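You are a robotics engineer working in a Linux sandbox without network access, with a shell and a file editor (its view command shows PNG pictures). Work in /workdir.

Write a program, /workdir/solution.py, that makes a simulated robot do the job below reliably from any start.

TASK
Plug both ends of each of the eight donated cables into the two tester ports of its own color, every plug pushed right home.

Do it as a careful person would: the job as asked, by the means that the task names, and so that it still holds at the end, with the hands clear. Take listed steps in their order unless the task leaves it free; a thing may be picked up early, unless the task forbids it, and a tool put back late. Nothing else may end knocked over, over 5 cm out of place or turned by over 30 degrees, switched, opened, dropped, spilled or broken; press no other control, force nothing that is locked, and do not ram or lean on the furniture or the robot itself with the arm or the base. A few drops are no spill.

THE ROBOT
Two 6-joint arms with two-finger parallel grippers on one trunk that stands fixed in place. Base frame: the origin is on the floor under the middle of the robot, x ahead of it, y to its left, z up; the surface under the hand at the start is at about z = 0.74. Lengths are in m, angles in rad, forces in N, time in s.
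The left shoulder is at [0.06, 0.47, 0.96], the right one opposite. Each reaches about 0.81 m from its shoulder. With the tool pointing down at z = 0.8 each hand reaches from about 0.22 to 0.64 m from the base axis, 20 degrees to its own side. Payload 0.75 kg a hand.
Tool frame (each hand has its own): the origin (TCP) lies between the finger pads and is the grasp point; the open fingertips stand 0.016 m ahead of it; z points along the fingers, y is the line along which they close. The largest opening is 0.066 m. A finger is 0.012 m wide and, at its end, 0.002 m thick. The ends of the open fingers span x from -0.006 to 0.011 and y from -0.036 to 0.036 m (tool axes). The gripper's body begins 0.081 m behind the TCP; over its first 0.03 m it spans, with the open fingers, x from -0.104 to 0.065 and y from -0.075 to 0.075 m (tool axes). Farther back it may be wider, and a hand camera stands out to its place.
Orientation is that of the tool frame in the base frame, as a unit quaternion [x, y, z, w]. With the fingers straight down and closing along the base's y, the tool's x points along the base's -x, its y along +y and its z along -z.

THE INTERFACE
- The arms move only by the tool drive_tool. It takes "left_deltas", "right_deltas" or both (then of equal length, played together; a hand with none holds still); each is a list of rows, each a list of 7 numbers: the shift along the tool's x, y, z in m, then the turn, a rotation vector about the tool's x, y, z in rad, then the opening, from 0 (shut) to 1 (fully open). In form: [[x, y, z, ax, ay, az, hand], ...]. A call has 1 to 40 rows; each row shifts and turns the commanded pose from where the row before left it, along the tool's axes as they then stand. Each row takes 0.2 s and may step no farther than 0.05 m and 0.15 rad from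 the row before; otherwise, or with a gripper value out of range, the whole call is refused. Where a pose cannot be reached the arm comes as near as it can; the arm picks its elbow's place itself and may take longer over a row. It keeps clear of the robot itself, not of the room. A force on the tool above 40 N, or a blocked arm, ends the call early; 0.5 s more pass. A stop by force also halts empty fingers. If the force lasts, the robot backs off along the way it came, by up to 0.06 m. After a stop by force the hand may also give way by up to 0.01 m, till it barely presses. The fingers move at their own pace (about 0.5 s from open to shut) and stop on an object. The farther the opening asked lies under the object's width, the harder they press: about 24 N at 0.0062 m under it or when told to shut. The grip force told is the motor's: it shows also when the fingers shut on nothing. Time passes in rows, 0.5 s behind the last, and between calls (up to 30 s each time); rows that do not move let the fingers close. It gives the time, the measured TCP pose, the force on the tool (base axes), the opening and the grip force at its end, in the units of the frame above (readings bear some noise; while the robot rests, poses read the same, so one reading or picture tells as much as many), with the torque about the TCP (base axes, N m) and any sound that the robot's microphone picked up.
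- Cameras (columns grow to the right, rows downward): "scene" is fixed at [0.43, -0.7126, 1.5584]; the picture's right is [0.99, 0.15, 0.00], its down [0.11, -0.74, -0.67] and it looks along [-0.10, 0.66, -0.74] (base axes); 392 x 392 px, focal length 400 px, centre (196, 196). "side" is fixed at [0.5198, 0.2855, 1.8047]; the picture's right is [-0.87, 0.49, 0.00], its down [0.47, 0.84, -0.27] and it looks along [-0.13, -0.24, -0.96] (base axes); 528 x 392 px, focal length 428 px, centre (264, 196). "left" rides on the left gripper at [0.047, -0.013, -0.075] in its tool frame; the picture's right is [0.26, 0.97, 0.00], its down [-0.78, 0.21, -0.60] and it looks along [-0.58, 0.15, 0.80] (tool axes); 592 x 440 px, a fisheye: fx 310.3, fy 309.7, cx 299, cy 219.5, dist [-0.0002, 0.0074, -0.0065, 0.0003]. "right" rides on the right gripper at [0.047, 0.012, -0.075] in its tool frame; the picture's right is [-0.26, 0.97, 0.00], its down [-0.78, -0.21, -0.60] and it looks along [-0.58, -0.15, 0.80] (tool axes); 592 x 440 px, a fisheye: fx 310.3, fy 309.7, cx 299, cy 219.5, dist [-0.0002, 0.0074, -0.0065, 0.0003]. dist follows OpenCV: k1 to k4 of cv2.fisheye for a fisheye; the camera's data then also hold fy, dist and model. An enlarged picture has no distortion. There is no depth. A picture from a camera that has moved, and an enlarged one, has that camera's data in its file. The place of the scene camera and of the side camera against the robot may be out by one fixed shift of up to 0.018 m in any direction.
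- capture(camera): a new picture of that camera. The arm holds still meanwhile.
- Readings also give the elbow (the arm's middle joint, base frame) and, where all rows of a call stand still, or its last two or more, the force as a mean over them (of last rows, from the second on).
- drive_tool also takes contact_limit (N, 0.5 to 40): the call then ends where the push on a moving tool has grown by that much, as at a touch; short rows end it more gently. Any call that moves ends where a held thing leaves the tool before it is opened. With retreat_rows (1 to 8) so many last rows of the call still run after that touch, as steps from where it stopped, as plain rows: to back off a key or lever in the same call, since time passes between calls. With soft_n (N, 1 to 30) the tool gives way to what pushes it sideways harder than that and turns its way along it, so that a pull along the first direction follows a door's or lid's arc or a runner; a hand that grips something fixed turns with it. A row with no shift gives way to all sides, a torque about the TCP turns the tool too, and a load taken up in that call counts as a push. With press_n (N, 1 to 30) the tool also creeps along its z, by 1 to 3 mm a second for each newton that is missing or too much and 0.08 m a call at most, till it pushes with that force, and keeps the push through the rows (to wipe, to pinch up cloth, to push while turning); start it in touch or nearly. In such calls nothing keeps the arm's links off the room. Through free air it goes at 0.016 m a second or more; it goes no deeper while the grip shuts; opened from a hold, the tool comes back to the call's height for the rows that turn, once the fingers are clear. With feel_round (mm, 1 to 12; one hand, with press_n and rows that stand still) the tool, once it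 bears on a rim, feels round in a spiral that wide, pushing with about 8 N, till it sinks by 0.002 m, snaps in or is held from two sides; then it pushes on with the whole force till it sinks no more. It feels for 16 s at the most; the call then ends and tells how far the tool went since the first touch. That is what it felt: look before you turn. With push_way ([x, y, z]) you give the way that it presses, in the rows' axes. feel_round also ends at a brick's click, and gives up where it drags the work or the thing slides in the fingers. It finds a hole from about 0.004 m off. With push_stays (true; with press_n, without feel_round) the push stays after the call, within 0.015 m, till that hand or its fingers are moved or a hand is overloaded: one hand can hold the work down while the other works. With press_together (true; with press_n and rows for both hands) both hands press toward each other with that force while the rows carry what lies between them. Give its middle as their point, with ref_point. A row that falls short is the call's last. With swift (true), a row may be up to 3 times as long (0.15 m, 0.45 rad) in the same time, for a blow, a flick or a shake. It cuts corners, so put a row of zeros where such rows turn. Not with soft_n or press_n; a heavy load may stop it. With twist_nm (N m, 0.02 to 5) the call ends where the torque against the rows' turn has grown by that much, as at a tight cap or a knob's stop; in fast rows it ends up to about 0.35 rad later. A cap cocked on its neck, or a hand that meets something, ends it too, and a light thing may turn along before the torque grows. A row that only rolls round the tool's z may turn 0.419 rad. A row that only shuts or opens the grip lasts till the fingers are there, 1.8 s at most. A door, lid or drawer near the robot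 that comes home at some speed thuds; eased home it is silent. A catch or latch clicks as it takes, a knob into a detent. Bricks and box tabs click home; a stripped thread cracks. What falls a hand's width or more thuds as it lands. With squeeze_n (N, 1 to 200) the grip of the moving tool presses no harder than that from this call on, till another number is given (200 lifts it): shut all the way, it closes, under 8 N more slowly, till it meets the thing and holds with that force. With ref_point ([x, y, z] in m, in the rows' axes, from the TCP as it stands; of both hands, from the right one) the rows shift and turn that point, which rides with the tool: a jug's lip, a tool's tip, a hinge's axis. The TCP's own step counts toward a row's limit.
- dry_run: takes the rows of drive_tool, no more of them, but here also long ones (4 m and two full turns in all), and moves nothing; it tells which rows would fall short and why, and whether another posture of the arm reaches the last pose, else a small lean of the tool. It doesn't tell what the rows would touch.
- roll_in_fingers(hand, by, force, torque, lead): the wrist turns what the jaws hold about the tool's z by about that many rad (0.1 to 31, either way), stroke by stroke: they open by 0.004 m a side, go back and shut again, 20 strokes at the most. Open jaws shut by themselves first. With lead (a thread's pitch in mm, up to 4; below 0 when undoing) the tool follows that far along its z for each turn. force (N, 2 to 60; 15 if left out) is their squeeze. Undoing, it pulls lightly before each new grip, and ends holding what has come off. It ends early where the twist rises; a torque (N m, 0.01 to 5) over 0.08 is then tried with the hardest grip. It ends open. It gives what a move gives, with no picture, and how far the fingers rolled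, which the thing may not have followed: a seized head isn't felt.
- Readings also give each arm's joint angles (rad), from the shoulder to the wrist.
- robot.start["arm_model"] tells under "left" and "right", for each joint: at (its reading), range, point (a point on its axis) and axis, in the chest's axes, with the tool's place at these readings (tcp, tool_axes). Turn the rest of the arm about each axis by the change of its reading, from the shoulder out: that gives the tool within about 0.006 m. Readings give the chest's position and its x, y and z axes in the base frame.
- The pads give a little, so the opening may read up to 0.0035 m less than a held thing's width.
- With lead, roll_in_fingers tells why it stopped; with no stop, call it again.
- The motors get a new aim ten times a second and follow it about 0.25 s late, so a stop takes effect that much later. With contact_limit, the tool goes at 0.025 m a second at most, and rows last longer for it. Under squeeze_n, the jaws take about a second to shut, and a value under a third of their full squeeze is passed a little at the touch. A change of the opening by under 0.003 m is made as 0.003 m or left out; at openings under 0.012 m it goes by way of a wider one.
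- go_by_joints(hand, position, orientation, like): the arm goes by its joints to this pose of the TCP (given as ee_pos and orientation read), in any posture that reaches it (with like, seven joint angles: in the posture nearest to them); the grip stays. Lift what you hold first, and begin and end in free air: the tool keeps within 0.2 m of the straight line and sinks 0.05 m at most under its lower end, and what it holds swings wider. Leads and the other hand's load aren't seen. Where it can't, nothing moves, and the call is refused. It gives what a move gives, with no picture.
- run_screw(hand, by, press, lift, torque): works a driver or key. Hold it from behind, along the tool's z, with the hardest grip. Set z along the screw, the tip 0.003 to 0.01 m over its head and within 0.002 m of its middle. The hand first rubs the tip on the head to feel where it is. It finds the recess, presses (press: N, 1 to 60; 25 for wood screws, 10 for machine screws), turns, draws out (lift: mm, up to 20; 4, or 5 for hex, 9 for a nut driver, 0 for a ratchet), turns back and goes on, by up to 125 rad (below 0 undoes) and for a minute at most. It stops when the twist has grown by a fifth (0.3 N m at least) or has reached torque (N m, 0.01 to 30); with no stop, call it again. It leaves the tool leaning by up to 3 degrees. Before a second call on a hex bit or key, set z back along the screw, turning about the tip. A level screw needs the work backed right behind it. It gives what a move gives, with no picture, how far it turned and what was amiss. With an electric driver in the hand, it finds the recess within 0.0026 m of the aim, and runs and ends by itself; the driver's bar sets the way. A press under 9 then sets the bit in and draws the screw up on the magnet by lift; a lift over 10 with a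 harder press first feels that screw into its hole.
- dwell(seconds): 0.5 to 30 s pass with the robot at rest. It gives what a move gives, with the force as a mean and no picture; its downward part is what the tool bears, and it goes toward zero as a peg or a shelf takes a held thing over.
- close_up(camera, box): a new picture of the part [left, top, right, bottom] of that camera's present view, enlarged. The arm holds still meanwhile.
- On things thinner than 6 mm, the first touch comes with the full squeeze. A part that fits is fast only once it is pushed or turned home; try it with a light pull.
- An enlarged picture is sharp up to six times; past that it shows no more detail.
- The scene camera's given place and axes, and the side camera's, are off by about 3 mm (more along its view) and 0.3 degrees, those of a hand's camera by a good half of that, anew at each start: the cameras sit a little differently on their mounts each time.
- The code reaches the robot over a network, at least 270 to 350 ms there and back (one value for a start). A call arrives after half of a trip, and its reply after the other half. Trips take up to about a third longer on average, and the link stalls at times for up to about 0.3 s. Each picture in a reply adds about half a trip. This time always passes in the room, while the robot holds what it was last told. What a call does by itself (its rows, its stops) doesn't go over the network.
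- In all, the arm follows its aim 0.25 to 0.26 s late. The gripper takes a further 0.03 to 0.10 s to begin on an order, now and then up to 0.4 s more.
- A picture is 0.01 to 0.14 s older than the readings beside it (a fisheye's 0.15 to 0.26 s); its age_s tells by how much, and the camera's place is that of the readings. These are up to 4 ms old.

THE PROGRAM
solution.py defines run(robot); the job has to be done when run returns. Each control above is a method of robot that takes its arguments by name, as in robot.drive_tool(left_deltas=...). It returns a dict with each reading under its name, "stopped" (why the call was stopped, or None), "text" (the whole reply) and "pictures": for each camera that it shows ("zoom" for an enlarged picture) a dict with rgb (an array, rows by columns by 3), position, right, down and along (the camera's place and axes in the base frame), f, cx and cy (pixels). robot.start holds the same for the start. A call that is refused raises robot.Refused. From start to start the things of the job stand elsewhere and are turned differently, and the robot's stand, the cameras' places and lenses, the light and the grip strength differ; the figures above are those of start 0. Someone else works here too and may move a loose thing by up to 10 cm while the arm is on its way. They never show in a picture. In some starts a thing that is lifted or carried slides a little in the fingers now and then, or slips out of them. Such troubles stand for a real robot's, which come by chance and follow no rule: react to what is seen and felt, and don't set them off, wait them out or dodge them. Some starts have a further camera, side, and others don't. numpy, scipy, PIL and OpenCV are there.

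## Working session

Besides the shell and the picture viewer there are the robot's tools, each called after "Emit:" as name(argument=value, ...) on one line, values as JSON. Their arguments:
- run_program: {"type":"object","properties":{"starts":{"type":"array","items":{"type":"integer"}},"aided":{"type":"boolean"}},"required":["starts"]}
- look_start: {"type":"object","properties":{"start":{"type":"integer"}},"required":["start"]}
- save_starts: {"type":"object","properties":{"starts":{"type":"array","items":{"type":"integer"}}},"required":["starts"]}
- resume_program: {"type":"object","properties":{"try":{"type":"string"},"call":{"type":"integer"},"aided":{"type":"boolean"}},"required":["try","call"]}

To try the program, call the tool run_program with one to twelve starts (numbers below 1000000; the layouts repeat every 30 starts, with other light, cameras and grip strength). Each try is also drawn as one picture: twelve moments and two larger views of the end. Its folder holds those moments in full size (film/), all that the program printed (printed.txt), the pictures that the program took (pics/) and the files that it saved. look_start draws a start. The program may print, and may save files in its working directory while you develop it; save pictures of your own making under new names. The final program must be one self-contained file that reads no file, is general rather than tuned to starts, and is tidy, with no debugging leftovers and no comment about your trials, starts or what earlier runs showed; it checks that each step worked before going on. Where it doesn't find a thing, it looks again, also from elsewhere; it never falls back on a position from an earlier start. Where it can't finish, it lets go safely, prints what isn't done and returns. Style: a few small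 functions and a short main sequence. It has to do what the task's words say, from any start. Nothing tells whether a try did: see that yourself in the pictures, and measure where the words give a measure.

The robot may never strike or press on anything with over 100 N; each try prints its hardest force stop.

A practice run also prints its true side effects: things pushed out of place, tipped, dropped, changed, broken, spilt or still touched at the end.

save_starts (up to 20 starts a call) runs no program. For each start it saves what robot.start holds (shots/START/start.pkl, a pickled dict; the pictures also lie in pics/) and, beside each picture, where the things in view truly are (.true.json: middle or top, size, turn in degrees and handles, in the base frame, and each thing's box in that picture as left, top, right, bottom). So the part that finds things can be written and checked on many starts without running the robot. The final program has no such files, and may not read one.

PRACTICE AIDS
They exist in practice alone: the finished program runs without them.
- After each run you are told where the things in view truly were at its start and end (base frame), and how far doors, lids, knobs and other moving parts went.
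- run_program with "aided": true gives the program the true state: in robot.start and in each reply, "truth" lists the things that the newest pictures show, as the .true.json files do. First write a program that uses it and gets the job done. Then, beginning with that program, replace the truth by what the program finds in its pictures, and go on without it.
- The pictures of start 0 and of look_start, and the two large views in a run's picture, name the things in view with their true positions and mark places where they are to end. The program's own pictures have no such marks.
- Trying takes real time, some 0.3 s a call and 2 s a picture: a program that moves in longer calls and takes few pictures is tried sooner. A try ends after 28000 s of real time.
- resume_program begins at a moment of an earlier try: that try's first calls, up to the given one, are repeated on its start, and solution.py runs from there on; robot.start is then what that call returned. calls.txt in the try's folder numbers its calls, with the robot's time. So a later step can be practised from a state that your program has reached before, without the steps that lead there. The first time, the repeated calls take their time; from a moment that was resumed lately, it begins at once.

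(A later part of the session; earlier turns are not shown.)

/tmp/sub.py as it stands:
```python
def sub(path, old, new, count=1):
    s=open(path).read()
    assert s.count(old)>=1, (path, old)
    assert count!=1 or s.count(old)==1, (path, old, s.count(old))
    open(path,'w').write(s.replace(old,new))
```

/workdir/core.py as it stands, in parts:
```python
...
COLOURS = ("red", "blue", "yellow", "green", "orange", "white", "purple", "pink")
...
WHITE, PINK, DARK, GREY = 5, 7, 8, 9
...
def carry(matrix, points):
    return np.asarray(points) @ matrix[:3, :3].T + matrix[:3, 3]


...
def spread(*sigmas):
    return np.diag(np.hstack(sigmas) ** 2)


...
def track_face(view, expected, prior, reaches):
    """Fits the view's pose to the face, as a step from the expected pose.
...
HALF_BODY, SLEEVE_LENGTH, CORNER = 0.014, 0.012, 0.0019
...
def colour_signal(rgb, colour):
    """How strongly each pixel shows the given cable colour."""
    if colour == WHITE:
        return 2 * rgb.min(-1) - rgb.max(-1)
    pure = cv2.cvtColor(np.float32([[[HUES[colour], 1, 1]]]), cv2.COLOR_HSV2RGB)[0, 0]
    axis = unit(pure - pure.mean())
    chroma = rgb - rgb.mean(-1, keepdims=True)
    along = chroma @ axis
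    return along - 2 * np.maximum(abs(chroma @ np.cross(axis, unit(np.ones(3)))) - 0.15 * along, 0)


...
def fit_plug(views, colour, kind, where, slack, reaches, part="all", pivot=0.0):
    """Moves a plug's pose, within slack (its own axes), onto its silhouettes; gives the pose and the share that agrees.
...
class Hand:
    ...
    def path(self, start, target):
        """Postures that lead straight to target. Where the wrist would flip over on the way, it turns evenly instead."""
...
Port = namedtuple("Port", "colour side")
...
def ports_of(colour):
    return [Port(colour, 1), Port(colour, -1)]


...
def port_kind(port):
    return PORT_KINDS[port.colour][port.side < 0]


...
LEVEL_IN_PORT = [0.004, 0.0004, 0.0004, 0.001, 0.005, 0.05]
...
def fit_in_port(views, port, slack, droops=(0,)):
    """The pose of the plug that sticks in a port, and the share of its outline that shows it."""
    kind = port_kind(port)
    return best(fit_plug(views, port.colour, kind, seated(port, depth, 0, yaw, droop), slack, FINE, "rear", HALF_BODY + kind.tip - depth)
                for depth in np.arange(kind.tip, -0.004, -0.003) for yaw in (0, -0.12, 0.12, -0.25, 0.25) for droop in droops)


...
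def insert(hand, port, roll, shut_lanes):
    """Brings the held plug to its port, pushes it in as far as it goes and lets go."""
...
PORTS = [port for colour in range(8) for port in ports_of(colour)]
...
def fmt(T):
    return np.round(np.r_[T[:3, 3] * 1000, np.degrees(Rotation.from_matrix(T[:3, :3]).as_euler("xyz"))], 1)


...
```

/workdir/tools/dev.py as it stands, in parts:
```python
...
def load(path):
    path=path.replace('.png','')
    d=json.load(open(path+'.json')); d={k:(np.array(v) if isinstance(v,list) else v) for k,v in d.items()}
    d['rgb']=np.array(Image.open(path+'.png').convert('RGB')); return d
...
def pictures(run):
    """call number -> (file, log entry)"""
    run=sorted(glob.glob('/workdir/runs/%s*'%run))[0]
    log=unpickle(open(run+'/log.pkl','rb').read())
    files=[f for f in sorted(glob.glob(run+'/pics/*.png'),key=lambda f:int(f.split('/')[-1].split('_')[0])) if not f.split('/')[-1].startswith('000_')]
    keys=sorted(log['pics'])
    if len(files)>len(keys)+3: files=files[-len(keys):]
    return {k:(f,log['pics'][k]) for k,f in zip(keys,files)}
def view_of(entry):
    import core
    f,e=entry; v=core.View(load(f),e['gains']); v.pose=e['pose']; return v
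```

View /workdir/v/a.png

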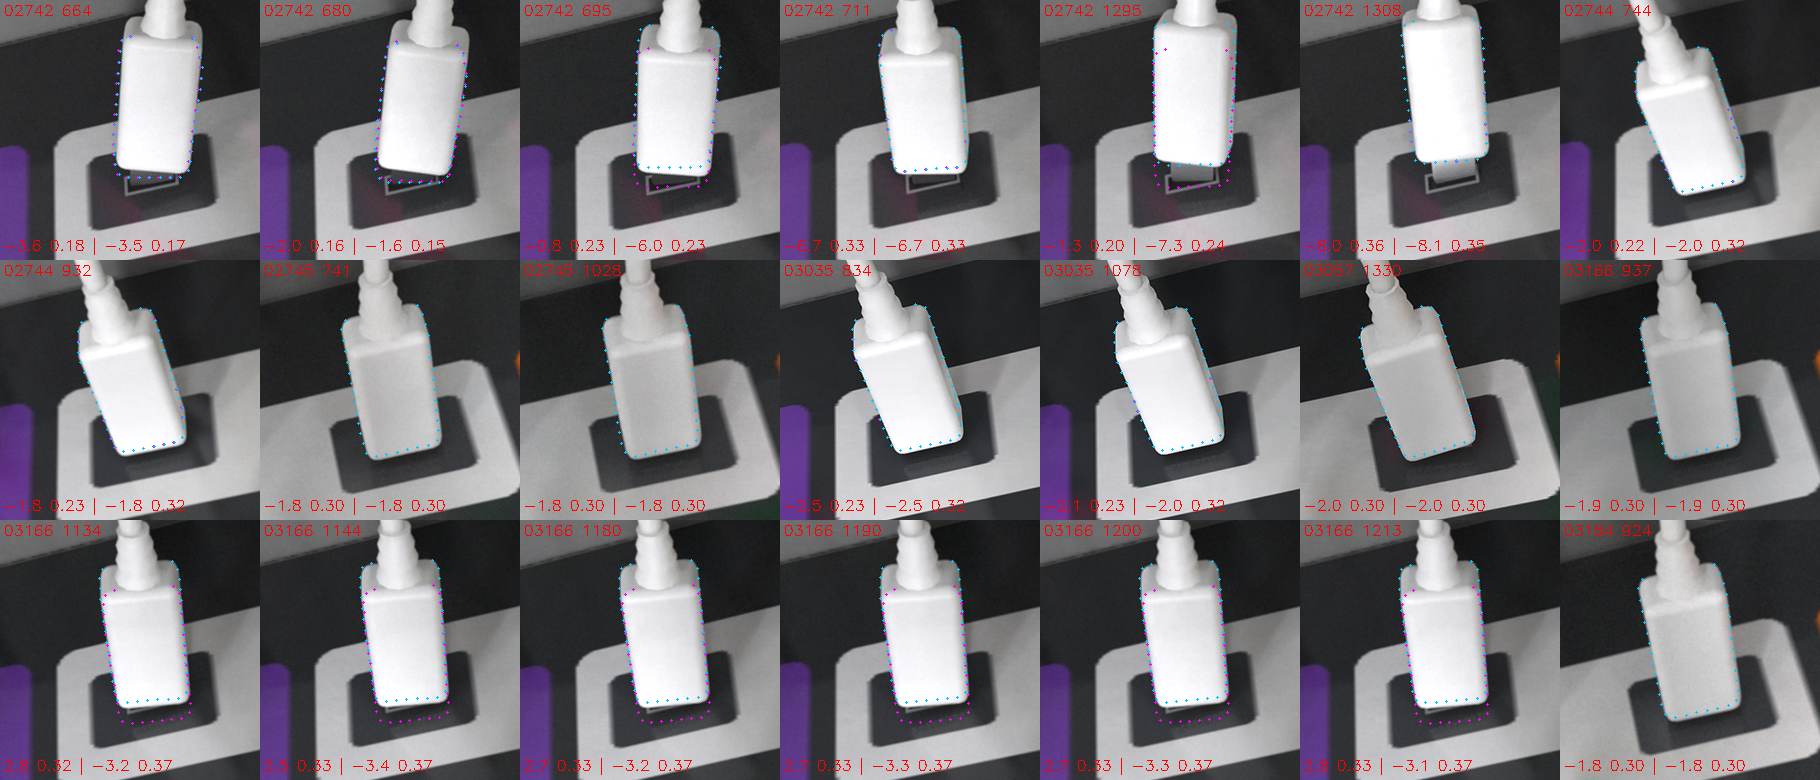

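```bash
cd /workdir && python3 - <<'EOF'
import sys; sys.path.insert(0,'/tmp')
from sub import sub
sub('src/c_plug.py','''    if colour == WHITE:
        strength *= np.roll(signal, width, 1) > 0.6 * level
    else:
        strength''','''    if colour != WHITE:
        strength''')
EOF
bash tools/build.sh; cat > /tmp/t7.py <<'EOF'
import sys; sys.path[:0]=['/workdir','/workdir/tools']
from dev import *
import core, glob
from core import *
np.set_printoptions(precision=2,suppress=True,linewidth=200)
rows=[]
def refit(v,port,w,slack,reaches=(0.0015,0.001)):
    return fit_plug([v],port.colour,port_kind(port),w,slack,reaches,'ends',HALF_BODY)
for pre in sys.argv[1:]:
  for run in sorted(glob.glob('/workdir/runs/%s*'%pre)):
    run=run.split('/')[-1]; P=pictures(run)
    for n,(f,e) in P.items():
        if e['kind']=='look_at' and e['args'][1]==0.05:
            c=int(round(3.5-e['args'][0][1]/0.09)); v=view_of((f,e))
            for port in ports_of(c):
                w,s=fit_in_port([v],port,LEVEL_IN_PORT)
                if s<0.14: continue
                w2,s2=refit(v,port,w,[0.003,0.0002,0.0002,0.001,0.08,0.05])
                rows.append(dict(run=run,n=n,port=tuple(port),w=w,s=s,w2=w2,s2=s2,f=f,e=e))
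pickle.dump(rows,open('/tmp/ports_%s.pkl'%sys.argv[1],'wb'))
EOF
(python3 /tmp/t7.py 031 & python3 /tmp/t7.py 030; wait); cat > /tmp/t8.py <<'EOF'
import sys; sys.path[:0]=['/workdir','/workdir/tools']
from dev import *
from core import *
np.set_printoptions(precision=1,suppress=True,linewidth=200)
R=pickle.load(open('/tmp/ports_031.pkl','rb'))+pickle.load(open('/tmp/ports_030.pkl','rb'))
last={}
for r in R: last[r['run'],r['port']]=r
def short(w,port): return 1000*(carry(w,[HALF_BODY,0,0])[0])
for port in PORTS:
    L=[r for k,r in last.items() if k[1]==tuple(port)]
    print(COLOURS[port.colour],port.side,np.percentile([short(r['w'],port) for r in L],[0,10,50,90,100]),np.percentile([short(r['w2'],port) for r in L],[0,10,50,90,100]),'pitch',np.percentile([fmt(r['w2'])[4] for r in L],[0,50,100]),'s2',100*np.percentile([r['s2']-r['s'] for r in L],[0,50]))
EOF
python3 /tmp/t8.py
```

```text
red 1 [-0.9 -0.7  0.   0.5  0.6] [-0.6 -0.2  0.2  0.6  0.7] pitch [-1.9 -0.6  0. ] s2 [10.8 11.7]
red -1 [-1.9 -1.2 -0.2  0.3  0.4] [-1.2 -0.2  0.5  0.8  0.9] pitch [-3.7 -1.9 -0.9] s2 [1.7 8.3]
blue 1 [-0.7 -0.7  0.1  0.5  0.9] [-0.6 -0.4  0.3  0.7  0.9] pitch [-1.6 -0.6  0.1] s2 [6.7 7.5]
blue -1 [-0.9 -0.7 -0.   0.4  0.5] [-0.5 -0.2  0.4  0.8  0.8] pitch [-2.3 -1.3 -0.7] s2 [-1.7  8.3]
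yellow 1 [-1.1 -0.9 -0.2  0.2  0.5] [-0.6 -0.4  0.3  0.7  1. ] pitch [-2.  -1.3 -0.9] s2 [0.  1.7]
yellow -1 [-1.1 -0.9 -0.2  0.   0.2] [-0.7 -0.4  0.3  0.6  0.7] pitch [-2.7 -1.7 -0.3] s2 [-1.7 -0.8]
green 1 [-1.1 -0.8 -0.1  0.3  0.5] [-0.5 -0.2  0.5  0.7  0.9] pitch [-2.9 -1.4 -0.9] s2 [11.7 14.2]
green -1 [-1.3 -0.8  0.   0.5  0.6] [-0.8 -0.4  0.4  0.7  0.9] pitch [-3.1 -0.9  2.2] s2 [ 5.8 12.5]
orange 1 [-1.1 -1.1 -0.2  0.4  0.6] [-2.4 -0.8 -0.   0.7  0.9] pitch [-1.6 -0.9  6.7] s2 [-5.   3.3]
orange -1 [-0.9 -0.6  0.2  0.4  0.7] [-0.4 -0.1  0.5  0.9  1. ] pitch [-1.9 -1.4 -0.8] s2 [1.7 3.3]
white 1 [-1.9 -1.6 -0.6  0.1  0.2] [-1.3 -0.8  0.3  0.6  0.7] pitch [-4.  -2.   0.2] s2 [0.8 5. ]
white -1 [-3.4 -1.6 -0.2  0.2  0.5] [-1.6 -0.5  0.4  0.7  0.7] pitch [-5.8 -1.9  0.5] s2 [3.3 4.2]
purple 1 [-1.8 -1.1 -0.4  0.5  0.8] [-0.7 -0.3  0.3  0.9  1.2] pitch [-3.5 -2.1 -0.2] s2 [-2.5  0.8]
purple -1 [-0.8 -0.7 -0.4  0.5  0.7] [-0.2  0.2  0.6  0.9  1.1] pitch [-3.9 -2.6 -0.8] s2 [-0.8  0.8]
pink 1 [-1.5 -0.5  0.   0.6  0.9] [-0.6 -0.2  0.2  0.7  0.8] pitch [-2.6 -0.6  0.3] s2 [10.  11.7]
pink -1 [-1.8 -1.7 -0.6  0.5  1.2] [-0.8 -0.5  0.4  0.9  1.1] pitch [-4.5 -2.8  0. ] s2 [-0.8  0. ]
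```

```bash
cd /workdir && cat > /tmp/t9.py <<'EOF'
import sys; sys.path[:0]=['/workdir','/workdir/tools']
from dev import *
from core import *
np.set_printoptions(precision=1,suppress=True,linewidth=200)
R=pickle.load(open('/tmp/ports_031.pkl','rb'))+pickle.load(open('/tmp/ports_030.pkl','rb'))
last={}
for r in R: last[r['run'],r['port']]=r
def short(w,port): return 1000*(carry(w,[HALF_BODY,0,0])[0])
steps=[]
for r in R:
    v=view_of((r['f'],r['e'])); port=Port(*r['port'])
    step,_,agree=track_face(v,v.pose,spread([0.0005]*3,[0.002]*3),(8,4,3)); steps.append(np.r_[1000*step,agree])
    w,s=fit_plug([v],port.colour,port_kind(port),r['w'],LEVEL_IN_PORT,(0.0015,0.001),'rear',HALF_BODY); r['w3']=w
    r['w4'],r['s4']=fit_plug([v],port.colour,port_kind(port),w,[0.003,0.0002,0.0002,0.001,0.03,0.05],(0.0015,0.001),'ends',HALF_BODY)
print(np.percentile(steps,[5,50,95],axis=0))
for port in PORTS:
    L=[r for k,r in last.items() if k[1]==tuple(port)]
    print(COLOURS[port.colour],port.side,*[np.percentile([short(r[k],port) for r in L],[0,10,50,90,100]) for k in('w2','w3','w4')],'pitch',np.percentile([fmt(r['w4'])[4] for r in L],[0,50,100]))
pickle.dump(R,open('/tmp/ports_all.pkl','wb'))
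for r in R:
    port=Port(*r['port'])
    if short(r['w4'],port)<-0.6 or short(r['w'],port)<-1.7: print(r['run'],r['n'],r['port'],np.array([short(r[k],port) for k in ('w','w2','w3','w4')]),fmt(r['w4'])[4:],'%.2f'%r['s4'])
EOF
python3 /tmp/t9.py
```

```text
[[ -0.3  -0.5  -0.5  -1.6  -1.1  -0.8  29. ]
 [ -0.1  -0.1  -0.1  -0.   -0.3  -0.1  96. ]
 [  0.1   0.2   0.5   1.6   0.7   0.8 114.1]]
red 1 [-0.6 -0.2  0.2  0.6  0.7] [-0.9 -0.7  0.1  0.3  0.3] [-0.4 -0.2  0.3  0.5  0.5] pitch [-1.9 -0.6  0.1]
red -1 [-1.2 -0.2  0.5  0.8  0.9] [-1.6 -1.1 -0.3  0.1  0.2] [-0.9 -0.1  0.4  0.5  0.7] pitch [-3.3 -1.7 -0.8]
blue 1 [-0.6 -0.4  0.3  0.7  0.9] [-0.8 -0.7  0.1  0.5  0.6] [-0.6 -0.5  0.3  0.6  0.7] pitch [-1.3 -0.5  0. ]
blue -1 [-0.5 -0.2  0.4  0.8  0.8] [-1.1 -0.7  0.1  0.4  0.5] [-0.7 -0.4  0.4  0.7  0.8] pitch [-1.8 -0.9 -0.5]
yellow 1 [-0.6 -0.4  0.3  0.7  1. ] [-1.4 -1.1 -0.7 -0.1 -0. ] [-0.9 -0.7 -0.2  0.2  0.3] pitch [-1.3 -1.  -0.7]
yellow -1 [-0.7 -0.4  0.3  0.6  0.7] [-1.5 -1.4 -0.6 -0.3 -0.3] [-1.2 -1.  -0.2  0.   0.1] pitch [-1.7 -1.1  0. ]
green 1 [-0.5 -0.2  0.5  0.7  0.9] [-1.2 -0.9 -0.1  0.1  0.2] [-0.9 -0.1  0.4  0.6  0.6] pitch [-2.6 -1.4 -0.9]
green -1 [-0.8 -0.4  0.4  0.7  0.9] [-1.2 -1.1 -0.   0.2  0.5] [-1.1 -0.7  0.2  0.6  0.6] pitch [-2.9 -0.9  2. ]
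orange 1 [-2.4 -0.8 -0.   0.7  0.9] [-1.7 -1.6 -0.5 -0.2 -0.1] [-1.8 -1.4 -0.4 -0.1 -0.1] pitch [-0.7 -0.2  1.5]
orange -1 [-0.4 -0.1  0.5  0.9  1. ] [-1.5 -1.1 -0.2 -0.   0.1] [-1.3 -0.8 -0.1  0.2  0.2] pitch [-1.  -0.6 -0.2]
white 1 [-1.3 -0.8  0.3  0.6  0.7] [-2.  -1.7 -0.8 -0.1  0.2] [-1.5 -0.8  0.   0.2  0.6] pitch [-3.4 -1.7  0. ]
white -1 [-1.6 -0.5  0.4  0.7  0.7] [-3.5 -1.9 -0.3  0.2  0.4] [-1.9 -0.9  0.1  0.3  0.4] pitch [-4.6 -1.5  0.8]
purple 1 [-0.7 -0.3  0.3  0.9  1.2] [-2.3 -1.5 -0.8 -0.2 -0.1] [-1.3 -0.8 -0.2  0.2  0.2] pitch [-2.7 -1.6 -0.2]
purple -1 [-0.2  0.2  0.6  0.9  1.1] [-1.2 -1.2 -0.9  0.   0.2] [-0.7 -0.3 -0.1  0.3  0.5] pitch [-2.9 -1.9 -0.4]
pink 1 [-0.6 -0.2  0.2  0.7  0.8] [-1.5 -0.7 -0.2  0.2  0.3] [-0.8 -0.4 -0.   0.1  0.4] pitch [-2.3 -0.5  0.4]
pink -1 [-0.8 -0.5  0.4  0.9  1.1] [-2.2 -1.9 -1.1 -0.   0.6] [-1.2 -1.2 -0.4  0.2  0.5] pitch [-3.  -1.8  0.3]
031_start47 256 (2, 1) [-4.9 -4.5 -5.2 -4.8] [-1.  -0.6] 0.27
031_start47 477 (6, -1) [-4.6 -4.1 -5.2 -4.9] [-1.   0.3] 0.28
031_start47 839 (4, -1) [ -9.8  -9.4 -10.1 -10. ] [-0.6 -0.2] 0.30
031_start48 393 (2, 1) [-4.4 -4.  -4.8 -4.5] [-0.8 -0.2] 0.28
031_start48 470 (2, -1) [-1.6 -1.1 -1.6 -1.1] [-1.3  0.2] 0.27
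031_start48 916 (4, -1) [-0.8 -0.4 -1.2 -0.9] [-0.9 -0.1] 0.31
031_start48 974 (4, 1) [-2.2 -1.8 -2.8 -2.6] [-0.6  0.6] 0.32
031_start48 987 (4, 1) [-2.3 -1.2 -2.7 -2.1] [-1.5  0.9] 0.19
031_start48 987 (4, -1) [-0.7 -0.3 -1.1 -0.9] [-0.7 -0.2] 0.31
031_start48 1010 (4, 1) [-0.6 -0.  -1.5 -1.2] [-0.5  0.9] 0.27
031_start48 1010 (4, -1) [-0.2  0.4 -1.1 -0.8] [-0.8 -0.6] 0.31
031_start48 1020 (2, -1) [-1.1 -0.6 -1.4 -0.9] [-1.  -0.4] 0.25
031_start48 1031 (3, -1) [-0.2 -0.8  0.  -0.8] [2.  1.1] 0.41
031_start48 1038 (4, 1) [-1.1 -0.6 -1.6 -1.3] [-0.7  0.8] 0.27
031_start48 1038 (4, -1) [-0.7 -0.3 -1.1 -0.9] [-0.9 -0.6] 0.31
031_start50 869 (4, 1) [-3.9 -3.9 -4.5 -4.5] [ 0.1 -1.1] 0.33
031_start53 264 (2, 1) [-6.2 -5.3 -6.8 -6.1] [-1.9 -0.2] 0.26
031_start53 414 (7, -1) [-1.3 -1.1 -1.9 -1.7] [-0.4 -0.2] 0.28
031_start53 630 (6, 1) [-1.  -0.2 -1.5 -0.8] [-1.8 -0.3] 0.28
031_start53 964 (4, 1) [ -9.8  -9.6 -10.5 -10.3] [-0.6 -0.4] 0.30
031_start53 981 (4, 1) [ -9.2  -9.  -10.  -10. ] [-0.1  0.8] 0.30
031_start53 1009 (4, 1) [-3.  -2.9 -3.5 -3.5] [-0.1  0.8] 0.33
031_start53 1035 (4, 1) [-0.3 -0.4 -0.7 -0.9] [0.6 0.2] 0.33
031_start53 1052 (6, 1) [-1.  -0.2 -1.4 -0.8] [-1.8 -0.4] 0.28
031_start53 1063 (4, 1) [-0.3 -0.4 -0.7 -0.9] [0.5 0.2] 0.33
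031_start55 446 (7, -1) [-0.6 -0.1 -1.2 -0.8] [-1.1  0.1] 0.28
031_start55 821 (4, -1) [ -9.6  -9.1 -10.3 -10. ] [-0.9 -0.4] 0.30
031_start55 920 (7, -1) [-0.8 -0.4 -1.3 -0.9] [-1.1  0.1] 0.28
031_start66 463 (7, -1) [-3.2 -3.2 -3.7 -3.8] [-0.1 -0.1] 0.28
031_start66 589 (6, 1) [-3.1 -3.4 -3.7 -4. ] [ 0.7 -0.2] 0.28
031_start66 658 (6, -1) [-5.2 -4.2 -6.4 -5.6] [-2.2  0.1] 0.28
031_start66 937 (5, 1) [-1.9 -0.9 -2.  -1.2] [-2.4 -0.6] 0.36
031_start66 1069 (4, 1) [-1.  -0.7 -1.3 -1.3] [-0.4  0. ] 0.33
031_start66 1069 (4, -1) [-0.5 -0.1 -0.8 -0.7] [-0.6 -0.1] 0.30
031_start66 1079 (2, -1) [-0.5  0.  -0.9 -0.6] [-0.8  0.1] 0.27
031_start66 1134 (5, -1) [-3.5 -1.7 -3.6 -2.1] [ -4.6 -10.8] 0.41
031_start66 1144 (5, -1) [-3.6 -1.8 -3.5 -1.9] [ -4.8 -10.7] 0.41
031_start66 1157 (4, 1) [-0.9 -0.7 -1.3 -1.2] [-0.3  0.1] 0.32
031_start66 1157 (4, -1) [-0.6 -0.3 -0.9 -0.7] [-0.6  0.2] 0.31
031_start66 1180 (5, -1) [-3.4 -1.7 -3.4 -1.9] [ -4.7 -10.8] 0.41
031_start66 1190 (5, -1) [-3.6 -1.9 -3.5 -2. ] [ -4.5 -10.7] 0.41
031_start66 1200 (5, -1) [-3.5 -1.7 -3.5 -1.9] [ -4.8 -10.7] 0.41
031_start66 1213 (5, -1) [-3.4 -1.6 -3.5 -1.9] [ -4.6 -10.9] 0.40
031_start66 1226 (4, 1) [-0.7 -0.4 -1.3 -1.2] [-0.3  0. ] 0.33
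031_start66 1226 (4, -1) [-0.4  0.  -0.9 -0.7] [-0.5  0.2] 0.31
031_start74 249 (2, -1) [-1.  -0.6 -1.1 -0.7] [-0.9  0.1] 0.27
031_start74 463 (7, -1) [-1.  -0.5 -1.6 -1.1] [-1.3  0. ] 0.28
031_start74 556 (6, -1) [-0.5 -0.2 -1.  -0.7] [-0.8  0.1] 0.28
031_start74 926 (2, 1) [-0.8 -0.4 -1.  -0.6] [-0.9 -0.2] 0.28
031_start74 926 (2, -1) [-1.2 -0.8 -1.5 -1.2] [-0.7  0. ] 0.27
031_start74 930 (7, -1) [-1.3 -0.5 -1.6 -1.1] [-1.4  0.1] 0.28
031_start74 933 (6, -1) [-0.5 -0.2 -1.  -0.8] [-0.7  0.1] 0.28
031_start74 1067 (2, 1) [-0.7 -0.3 -1.  -0.6] [-0.9 -0.2] 0.28
031_start74 1067 (2, -1) [-1.1 -0.7 -1.5 -1.2] [-0.8 -0.1] 0.27
031_start74 1071 (7, -1) [-1.5 -0.8 -1.7 -1.2] [-1.5  0. ] 0.28
031_start74 1074 (6, -1) [-0.6 -0.2 -1.  -0.7] [-0.8  0.1] 0.28
031_start81 319 (2, -1) [-1.1 -0.7 -1.5 -1.1] [-1.   0.1] 0.27
031_start81 748 (4, -1) [-10.   -9.6 -10.3 -10. ] [-0.8 -0.6] 0.30
031_start81 826 (4, -1) [-0.9 -0.4 -1.5 -1.2] [-0.9  0.3] 0.33
031_start81 836 (2, -1) [-0.8 -0.2 -1.5 -1.1] [-1.2  0.1] 0.27
031_start81 854 (4, -1) [-0.9 -0.4 -1.5 -1.3] [-0.7  0.3] 0.32
031_start84 474 (7, -1) [-0.7  0.2 -1.7 -0.9] [-2.  -0.1] 0.28
031_start84 569 (6, 1) [-1.9 -0.7 -2.4 -1.4] [-2.7  0. ] 0.30
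031_start84 668 (5, 1) [-1.6 -0.1 -2.1 -0.9] [-3.6 -0.7] 0.36
031_start84 668 (5, -1) [-0.8  0.  -1.5 -0.7] [-2.1  0.9] 0.36
031_start84 795 (3, -1) [-0.6 -0.4 -1.1 -1. ] [-0.4  0.3] 0.45
031_start84 901 (4, 1) [-1.1 -0.9 -1.5 -1.5] [-0.4  0.3] 0.30
031_start84 915 (7, -1) [-1.2 -0.3 -1.7 -1. ] [-1.8 -0.2] 0.28
031_start84 918 (6, 1) [-1.8 -0.6 -2.3 -1.3] [-2.7  0. ] 0.28
031_start84 921 (3, -1) [-0.6 -0.4 -1.1 -1.1] [-0.3  0.3] 0.46
031_start84 924 (5, 1) [-1.8 -0.5 -2.  -0.8] [-3.4 -0.9] 0.36
031_start84 924 (5, -1) [-1.6 -0.5 -1.8 -0.9] [-2.7  0.3] 0.36
031_start84 927 (4, 1) [-1.1 -0.9 -1.6 -1.7] [-0.   0.3] 0.33
031_start86 394 (7, -1) [-2.1 -1.4 -2.3 -1.7] [-1.5 -0.3] 0.28
031_start86 450 (7, -1) [-1.2  0.1 -1.8 -0.9] [-2.5 -0.6] 0.28
031_start86 925 (4, 1) [-2.5 -2.2 -3.  -2.9] [-0.4 -0.8] 0.33
031_start86 953 (4, 1) [-1.1 -0.9 -1.8 -1.8] [-0.2 -0.6] 0.33
031_start86 967 (7, -1) [-1.3 -0.1 -1.8 -0.9] [-2.4 -0.7] 0.28
031_start86 981 (4, 1) [-1.  -0.9 -1.7 -1.8] [-0.  -0.5] 0.33
031_start87 259 (2, 1) [-1.1 -0.3 -1.6 -1. ] [-1.4 -0.2] 0.27
031_start87 441 (7, -1) [-2.9 -3.  -3.3 -3.4] [0.1 0.4] 0.28
031_start87 927 (4, 1) [-0.8 -0.6 -1.6 -1.5] [-0.4  0.1] 0.33
031_start87 937 (2, 1) [-1.1 -0.6 -1.4 -0.9] [-1.3 -0.7] 0.28
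031_start87 953 (4, 1) [-1.1 -0.8 -1.6 -1.4] [-0.6  0.1] 0.33
030_start35 303 (2, 1) [-5.  -4.2 -5.3 -4.6] [-1.9  0.6] 0.26
030_start35 834 (5, -1) [-2.5 -1.4 -2.  -1.1] [-2.7 -0.3] 0.35
030_start35 1037 (7, -1) [-1.7 -1.5 -2.  -1.8] [-0.4 -0.2] 0.28
030_start35 1078 (5, -1) [-2.  -0.9 -2.  -1.1] [-2.6 -0.2] 0.36
030_start36 385 (2, 1) [-0.6 -0.2 -1.2 -0.8] [-0.9 -0.2] 0.27
030_start36 1050 (6, 1) [-1.1 -0.5 -1.4 -0.8] [-1.6  0. ] 0.28
030_start36 1165 (7, -1) [-1.4 -0.5 -1.7 -1. ] [-1.8 -0.3] 0.28
030_start36 1175 (2, 1) [-1.2 -0.7 -1.2 -0.8] [-1.1 -0.4] 0.28
030_start36 1656 (6, 1) [-0.8 -0.1 -1.4 -0.8] [-1.7  0. ] 0.28
030_start36 1659 (7, -1) [-1.1 -0.4 -1.5 -1. ] [-1.5 -0.2] 0.28
030_start36 1669 (2, 1) [-0.8 -0.4 -1.2 -0.7] [-1.1 -0.4] 0.28
030_start36 2242 (6, 1) [-0.6  0.1 -1.5 -0.9] [-1.7 -0.2] 0.28
030_start36 2245 (7, -1) [-0.9 -0.  -1.6 -1. ] [-1.7 -0.3] 0.28
030_start37 129 (0, -1) [-1.5 -1.1 -1.4 -0.9] [-1.4 -0.1] 0.35
030_start37 371 (2, 1) [-0.8 -0.1 -1.1 -0.6] [-1.2 -0.9] 0.27
030_start37 815 (6, 1) [-12.8  -9.7 -12.4 -11.8] [-1.8  0.3] 0.17
030_start37 833 (6, 1) [-5.4 -4.  -5.7 -4.5] [-3.4  0.3] 0.29
030_start37 1005 (7, -1) [-1.8 -0.9 -2.  -1.2] [-2.1 -0.3] 0.28
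030_start37 1009 (0, -1) [-1.9 -1.2 -1.6 -0.9] [-2.1  0.4] 0.37
030_start37 1015 (2, 1) [-0.7 -0.  -1.1 -0.6] [-1.3 -0.5] 0.27
030_start37 1031 (7, -1) [-1.7 -0.8 -2.  -1.2] [-2.1 -0.3] 0.28
030_start39 326 (2, 1) [-0.8 -0.4 -1.2 -0.9] [-1.  -0.2] 0.28
030_start39 616 (4, 1) [-1.  -0.8 -1.2 -1. ] [-0.4 -0.5] 0.33
030_start39 1045 (2, 1) [-1.  -0.6 -1.3 -0.9] [-1.1 -0.1] 0.28
030_start39 1052 (4, 1) [-0.4  0.1 -1.3 -1.1] [-0.5 -0.4] 0.33
030_start39 1055 (5, 1) [-0.8 -0.4 -1.  -0.7] [-0.8  6.6] 0.35
030_start39 1079 (5, 1) [-0.9 -0.5 -1.1 -0.8] [-0.9  5.8] 0.35
030_start39 1103 (5, 1) [-1.  -0.5 -1.2 -0.9] [-1.   5.2] 0.35
030_start39 1140 (5, 1) [-1.2 -0.6 -1.1 -0.6] [-1.3  4.3] 0.42
030_start39 1171 (2, 1) [-0.6 -0.4 -1.3 -0.9] [-0.9 -0.1] 0.28
030_start39 1178 (4, 1) [-0.6 -0.3 -1.1 -1.1] [-0.2 -0.5] 0.33
030_start39 1181 (5, 1) [-1.  -0.4 -1.2 -0.7] [-1.6  4. ] 0.42
030_start39 1284 (5, 1) [-1.3 -0.8 -1.3 -0.8] [-1.4  2.7] 0.42
030_start42 658 (4, 1) [ -9.5  -9.3 -10.1 -10. ] [-0.3  0.2] 0.30
030_start42 687 (4, 1) [-5.9 -5.6 -6.4 -6.4] [-0.   0.4] 0.33
030_start42 715 (4, 1) [-2.  -1.9 -2.2 -2.3] [0.  0.3] 0.33
030_start42 810 (4, -1) [ -9.9  -9.6 -10.1  -9.9] [-0.4  0.4] 0.30
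030_start44 285 (1, 1) [-0.6 -0.4 -0.8 -0.6] [-0.4 -0.4] 0.38
030_start44 357 (2, 1) [-2.7 -2.3 -3.1 -2.8] [-0.8 -1.6] 0.28
030_start44 422 (2, 1) [-0.5  0.1 -1.1 -0.7] [-1.1 -0.4] 0.27
030_start44 709 (4, 1) [ 0.2 -2.3 -0.3 -0.8] [ 1.5 -0.3] 0.22
030_start44 998 (7, -1) [-1.6 -0.4 -2.2 -1.3] [-2.6 -0.5] 0.28
030_start44 1005 (1, 1) [-0.5 -0.3 -0.7 -0.6] [-0.3 -0.5] 0.38
030_start44 1015 (4, 1) [-0.1 -2.7 -0.3 -0.9] [ 1.5 -0.1] 0.22
030_start44 1086 (7, -1) [-1.8 -0.5 -2.2 -1.2] [-2.5 -1. ] 0.28
030_start44 1103 (4, 1) [ 0.  -2.4 -0.2 -0.8] [ 1.5 -0.3] 0.22
030_start44 1174 (7, -1) [-1.7 -0.4 -2.2 -1.2] [-2.5 -0.6] 0.28
030_start49 301 (2, 1) [-2.5 -2.4 -2.7 -2.6] [-0.4 -0.4] 0.28
030_start49 956 (7, 1) [-0.7 -0.5 -0.8 -0.6] [-0.6 -0.6] 0.41
030_start49 973 (4, -1) [-0.5 -0.1 -1.  -0.8] [-0.6  0.5] 0.32
030_start49 982 (7, 1) [-0.4 -0.2 -0.8 -0.6] [-0.6 -0.6] 0.41
030_start51 348 (2, 1) [-0.7 -0.2 -1.1 -0.8] [-0.9 -0.4] 0.27
030_start51 451 (3, 1) [-0.9 -0.7 -1.1 -0.8] [-0.8 -0.4] 0.46
030_start51 914 (2, 1) [-0.7 -0.3 -1.  -0.7] [-1.  -0.5] 0.27
030_start51 917 (3, 1) [-1.1 -0.8 -1.2 -0.9] [-1.  -0.5] 0.46
030_start51 997 (6, 1) [-1.  -0.1 -1.3 -0.6] [-1.9  0.2] 0.28
030_start51 1010 (2, 1) [-0.9 -0.5 -1.  -0.7] [-1.  -0.5] 0.27
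030_start51 1013 (3, 1) [-0.8 -0.5 -1.2 -0.9] [-0.9 -0.5] 0.47
030_start51 1093 (6, 1) [-1.1 -0.2 -1.4 -0.6] [-2.   0.1] 0.28
030_start52 300 (2, 1) [-0.9 -0.6 -1.3 -1. ] [-0.8 -1.5] 0.28
030_start52 647 (4, -1) [-1.  -0.6 -1.3 -1.1] [-0.7 -0.3] 0.31
030_start52 949 (6, 1) [-2.1 -2.5 -2.5 -2.8] [ 0.8 -0.3] 0.28
030_start52 1013 (6, 1) [-1.3 -0.7 -1.7 -1.2] [-1.5 -0.5] 0.30
030_start52 1137 (1, -1) [-0.9 -0.4 -1.  -0.7] [-1.   0.1] 0.39
030_start52 1147 (4, -1) [-0.6 -0.1 -1.3 -1.1] [-0.6  0.3] 0.31
030_start52 1153 (6, 1) [-1.3 -0.7 -1.7 -1.2] [-1.6 -0.6] 0.30
030_start54 670 (4, 1) [-0.4 -0.2 -0.9 -0.9] [-0.3  0.1] 0.31
030_start54 670 (4, -1) [-8.6 -8.2 -9.1 -8.9] [-0.5  0.3] 0.31
030_start54 698 (4, 1) [-0.6 -0.5 -0.9 -0.8] [-0.2 -0. ] 0.33
030_start54 925 (6, 1) [-3.3 -2.7 -4.7 -5.5] [-1.5  3.9] 0.12
030_start54 1218 (4, 1) [-0.7 -0.5 -1.  -0.9] [-0.4 -0.1] 0.33
030_start54 1309 (4, 1) [-0.5 -0.3 -1.  -0.9] [-0.3 -0.1] 0.33
030_start56 584 (4, 1) [-6.6 -6.4 -7.3 -7.4] [ 0.1 -0.8] 0.33
030_start56 612 (4, 1) [-3.1 -2.8 -4.1 -4.2] [ 0.1 -0.4] 0.33
030_start56 639 (4, 1) [-1.8 -1.6 -2.5 -2.6] [ 0.1 -0.5] 0.33
030_start56 666 (4, 1) [-1.4 -1.1 -2.2 -2.1] [-0.2 -1.1] 0.33
030_start56 724 (4, 1) [-1.8 -1.4 -2.5 -2.4] [-0.4 -0.5] 0.33
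030_start56 858 (6, 1) [-2.8 -2.9 -3.4 -3.5] [ 0.3 -0.3] 0.28
030_start56 1025 (7, -1) [-2.3 -1.1 -2.3 -1.3] [-2.6 -1. ] 0.28
030_start56 1042 (4, 1) [-1.6 -1.3 -2.4 -2.4] [-0.1 -0.4] 0.33
030_start56 1068 (4, 1) [-0.6 -0.3 -1.2 -1.1] [-0.4 -1.6] 0.33
030_start56 1111 (7, -1) [-1.7 -0.4 -2.2 -1.3] [-2.7 -1. ] 0.28
030_start56 1128 (4, 1) [-0.8 -0.4 -1.2 -1. ] [-0.6 -1.8] 0.33
030_start56 1171 (7, -1) [-1.8 -0.5 -2.2 -1.2] [-2.6 -0.7] 0.28
030_start57 413 (2, -1) [-1.4 -1.1 -1.4 -1. ] [-1.  -0.6] 0.25
030_start57 532 (3, -1) [-1.  -1.2 -1.  -1.1] [0.3 0.3] 0.45
030_start57 673 (4, 1) [-0.8 -0.7 -1.1 -1. ] [-0.4  0. ] 0.31
030_start57 673 (4, -1) [-3.7 -3.7 -4.1 -4.2] [0.1 0.5] 0.33
030_start57 697 (4, 1) [-0.6 -0.5 -1.1 -1.1] [-0.1 -0.1] 0.33
030_start57 1124 (7, 1) [-1.7 -0.7 -1.6 -0.6] [-2.8 -3.9] 0.41
030_start57 1134 (7, 1) [-1.6 -0.6 -1.6 -0.7] [-2.7 -4. ] 0.41
030_start57 1144 (7, 1) [-1.3 -0.3 -1.6 -0.7] [-2.6 -3.9] 0.41
030_start57 1188 (2, -1) [-1.  -0.5 -1.4 -1. ] [-1.1 -0.5] 0.25
030_start57 1192 (3, -1) [-1.3 -1.3 -1.  -0.9] [-0.4  0.3] 0.45
030_start57 1195 (4, 1) [-0.6 -0.5 -1.  -1. ] [-0.2 -0.1] 0.33
030_start57 1198 (5, 1) [-1.2 -0.8 -1.5 -1.3] [-0.8 10.6] 0.37
030_start57 1272 (5, 1) [-1.8 -0.8 -1.9 -1. ] [-2.5  9.6] 0.37
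030_start57 1289 (5, 1) [-1.9 -1.1 -1.9 -1.1] [-2.4  9.8] 0.35
030_start57 1330 (5, 1) [-2.1 -0.9 -2.2 -1.2] [-2.9  8. ] 0.36
030_start57 1336 (7, 1) [-1.2 -0.4 -1.5 -0.8] [-2.2 -4.4] 0.41
030_start57 1411 (7, 1) [-1.5 -0.6 -1.5 -0.7] [-2.4 -4.2] 0.42
030_start57 1426 (7, 1) [-1.5 -0.6 -1.5 -0.8] [-2.3 -4.3] 0.41
030_start57 1565 (2, -1) [-1.  -0.5 -1.4 -1.1] [-1.  -0.6] 0.25
030_start57 1569 (3, -1) [-0.8 -0.8 -1.1 -1. ] [-0.2  0.3] 0.46
030_start57 1572 (4, 1) [-0.6 -0.5 -1.1 -1. ] [-0.3 -0.1] 0.33
030_start57 1575 (5, 1) [-1.6 -1.3 -1.7 -1.5] [-0.8 11.8] 0.37
030_start57 1645 (7, -1) [-1.6 -0.2 -1.8 -0.7] [-3.  -0.1] 0.28
030_start57 1655 (7, -1) [-1.7 -0.4 -1.8 -0.7] [-3.  -0.1] 0.28
```

```bash
cd /workdir && ls && wc -l src/* && cat tools/build.sh tools/go.sh && cat solution.py
```

```text
__pycache__
core.py
frozen
pics
runs
shots
solution.py
src
src_v1
src_v2
src_v3
src_v4
start0
tools
v
  166 src/a_base.py
  126 src/b_tester.py
   87 src/c_kin.py
  113 src/c_plug.py
   70 src/c_spot.py
  225 src/d_hand.py
  135 src/e_plan.py
  287 src/f_act.py
  325 src/g_job.py
  108 src/y_dev.py
 1642 total
#!/bin/bash
cd /workdir; cat src/[a-y]_*.py > core.py
#!/bin/bash
# freeze the present build and point solution.py at it; extra lines from $1
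cd /workdir; bash tools/build.sh; python3 -c "import core" || exit 1
n=core_$(date +%d%H%M%S); cp core.py frozen/$n.py
printf "import sys; sys.path[:0]=['/workdir/frozen']\nfrom $n import *\n$1\n" > solution.py; cat solution.py
import sys; sys.path[:0]=['/workdir/frozen']
from core_01032354 import *
```

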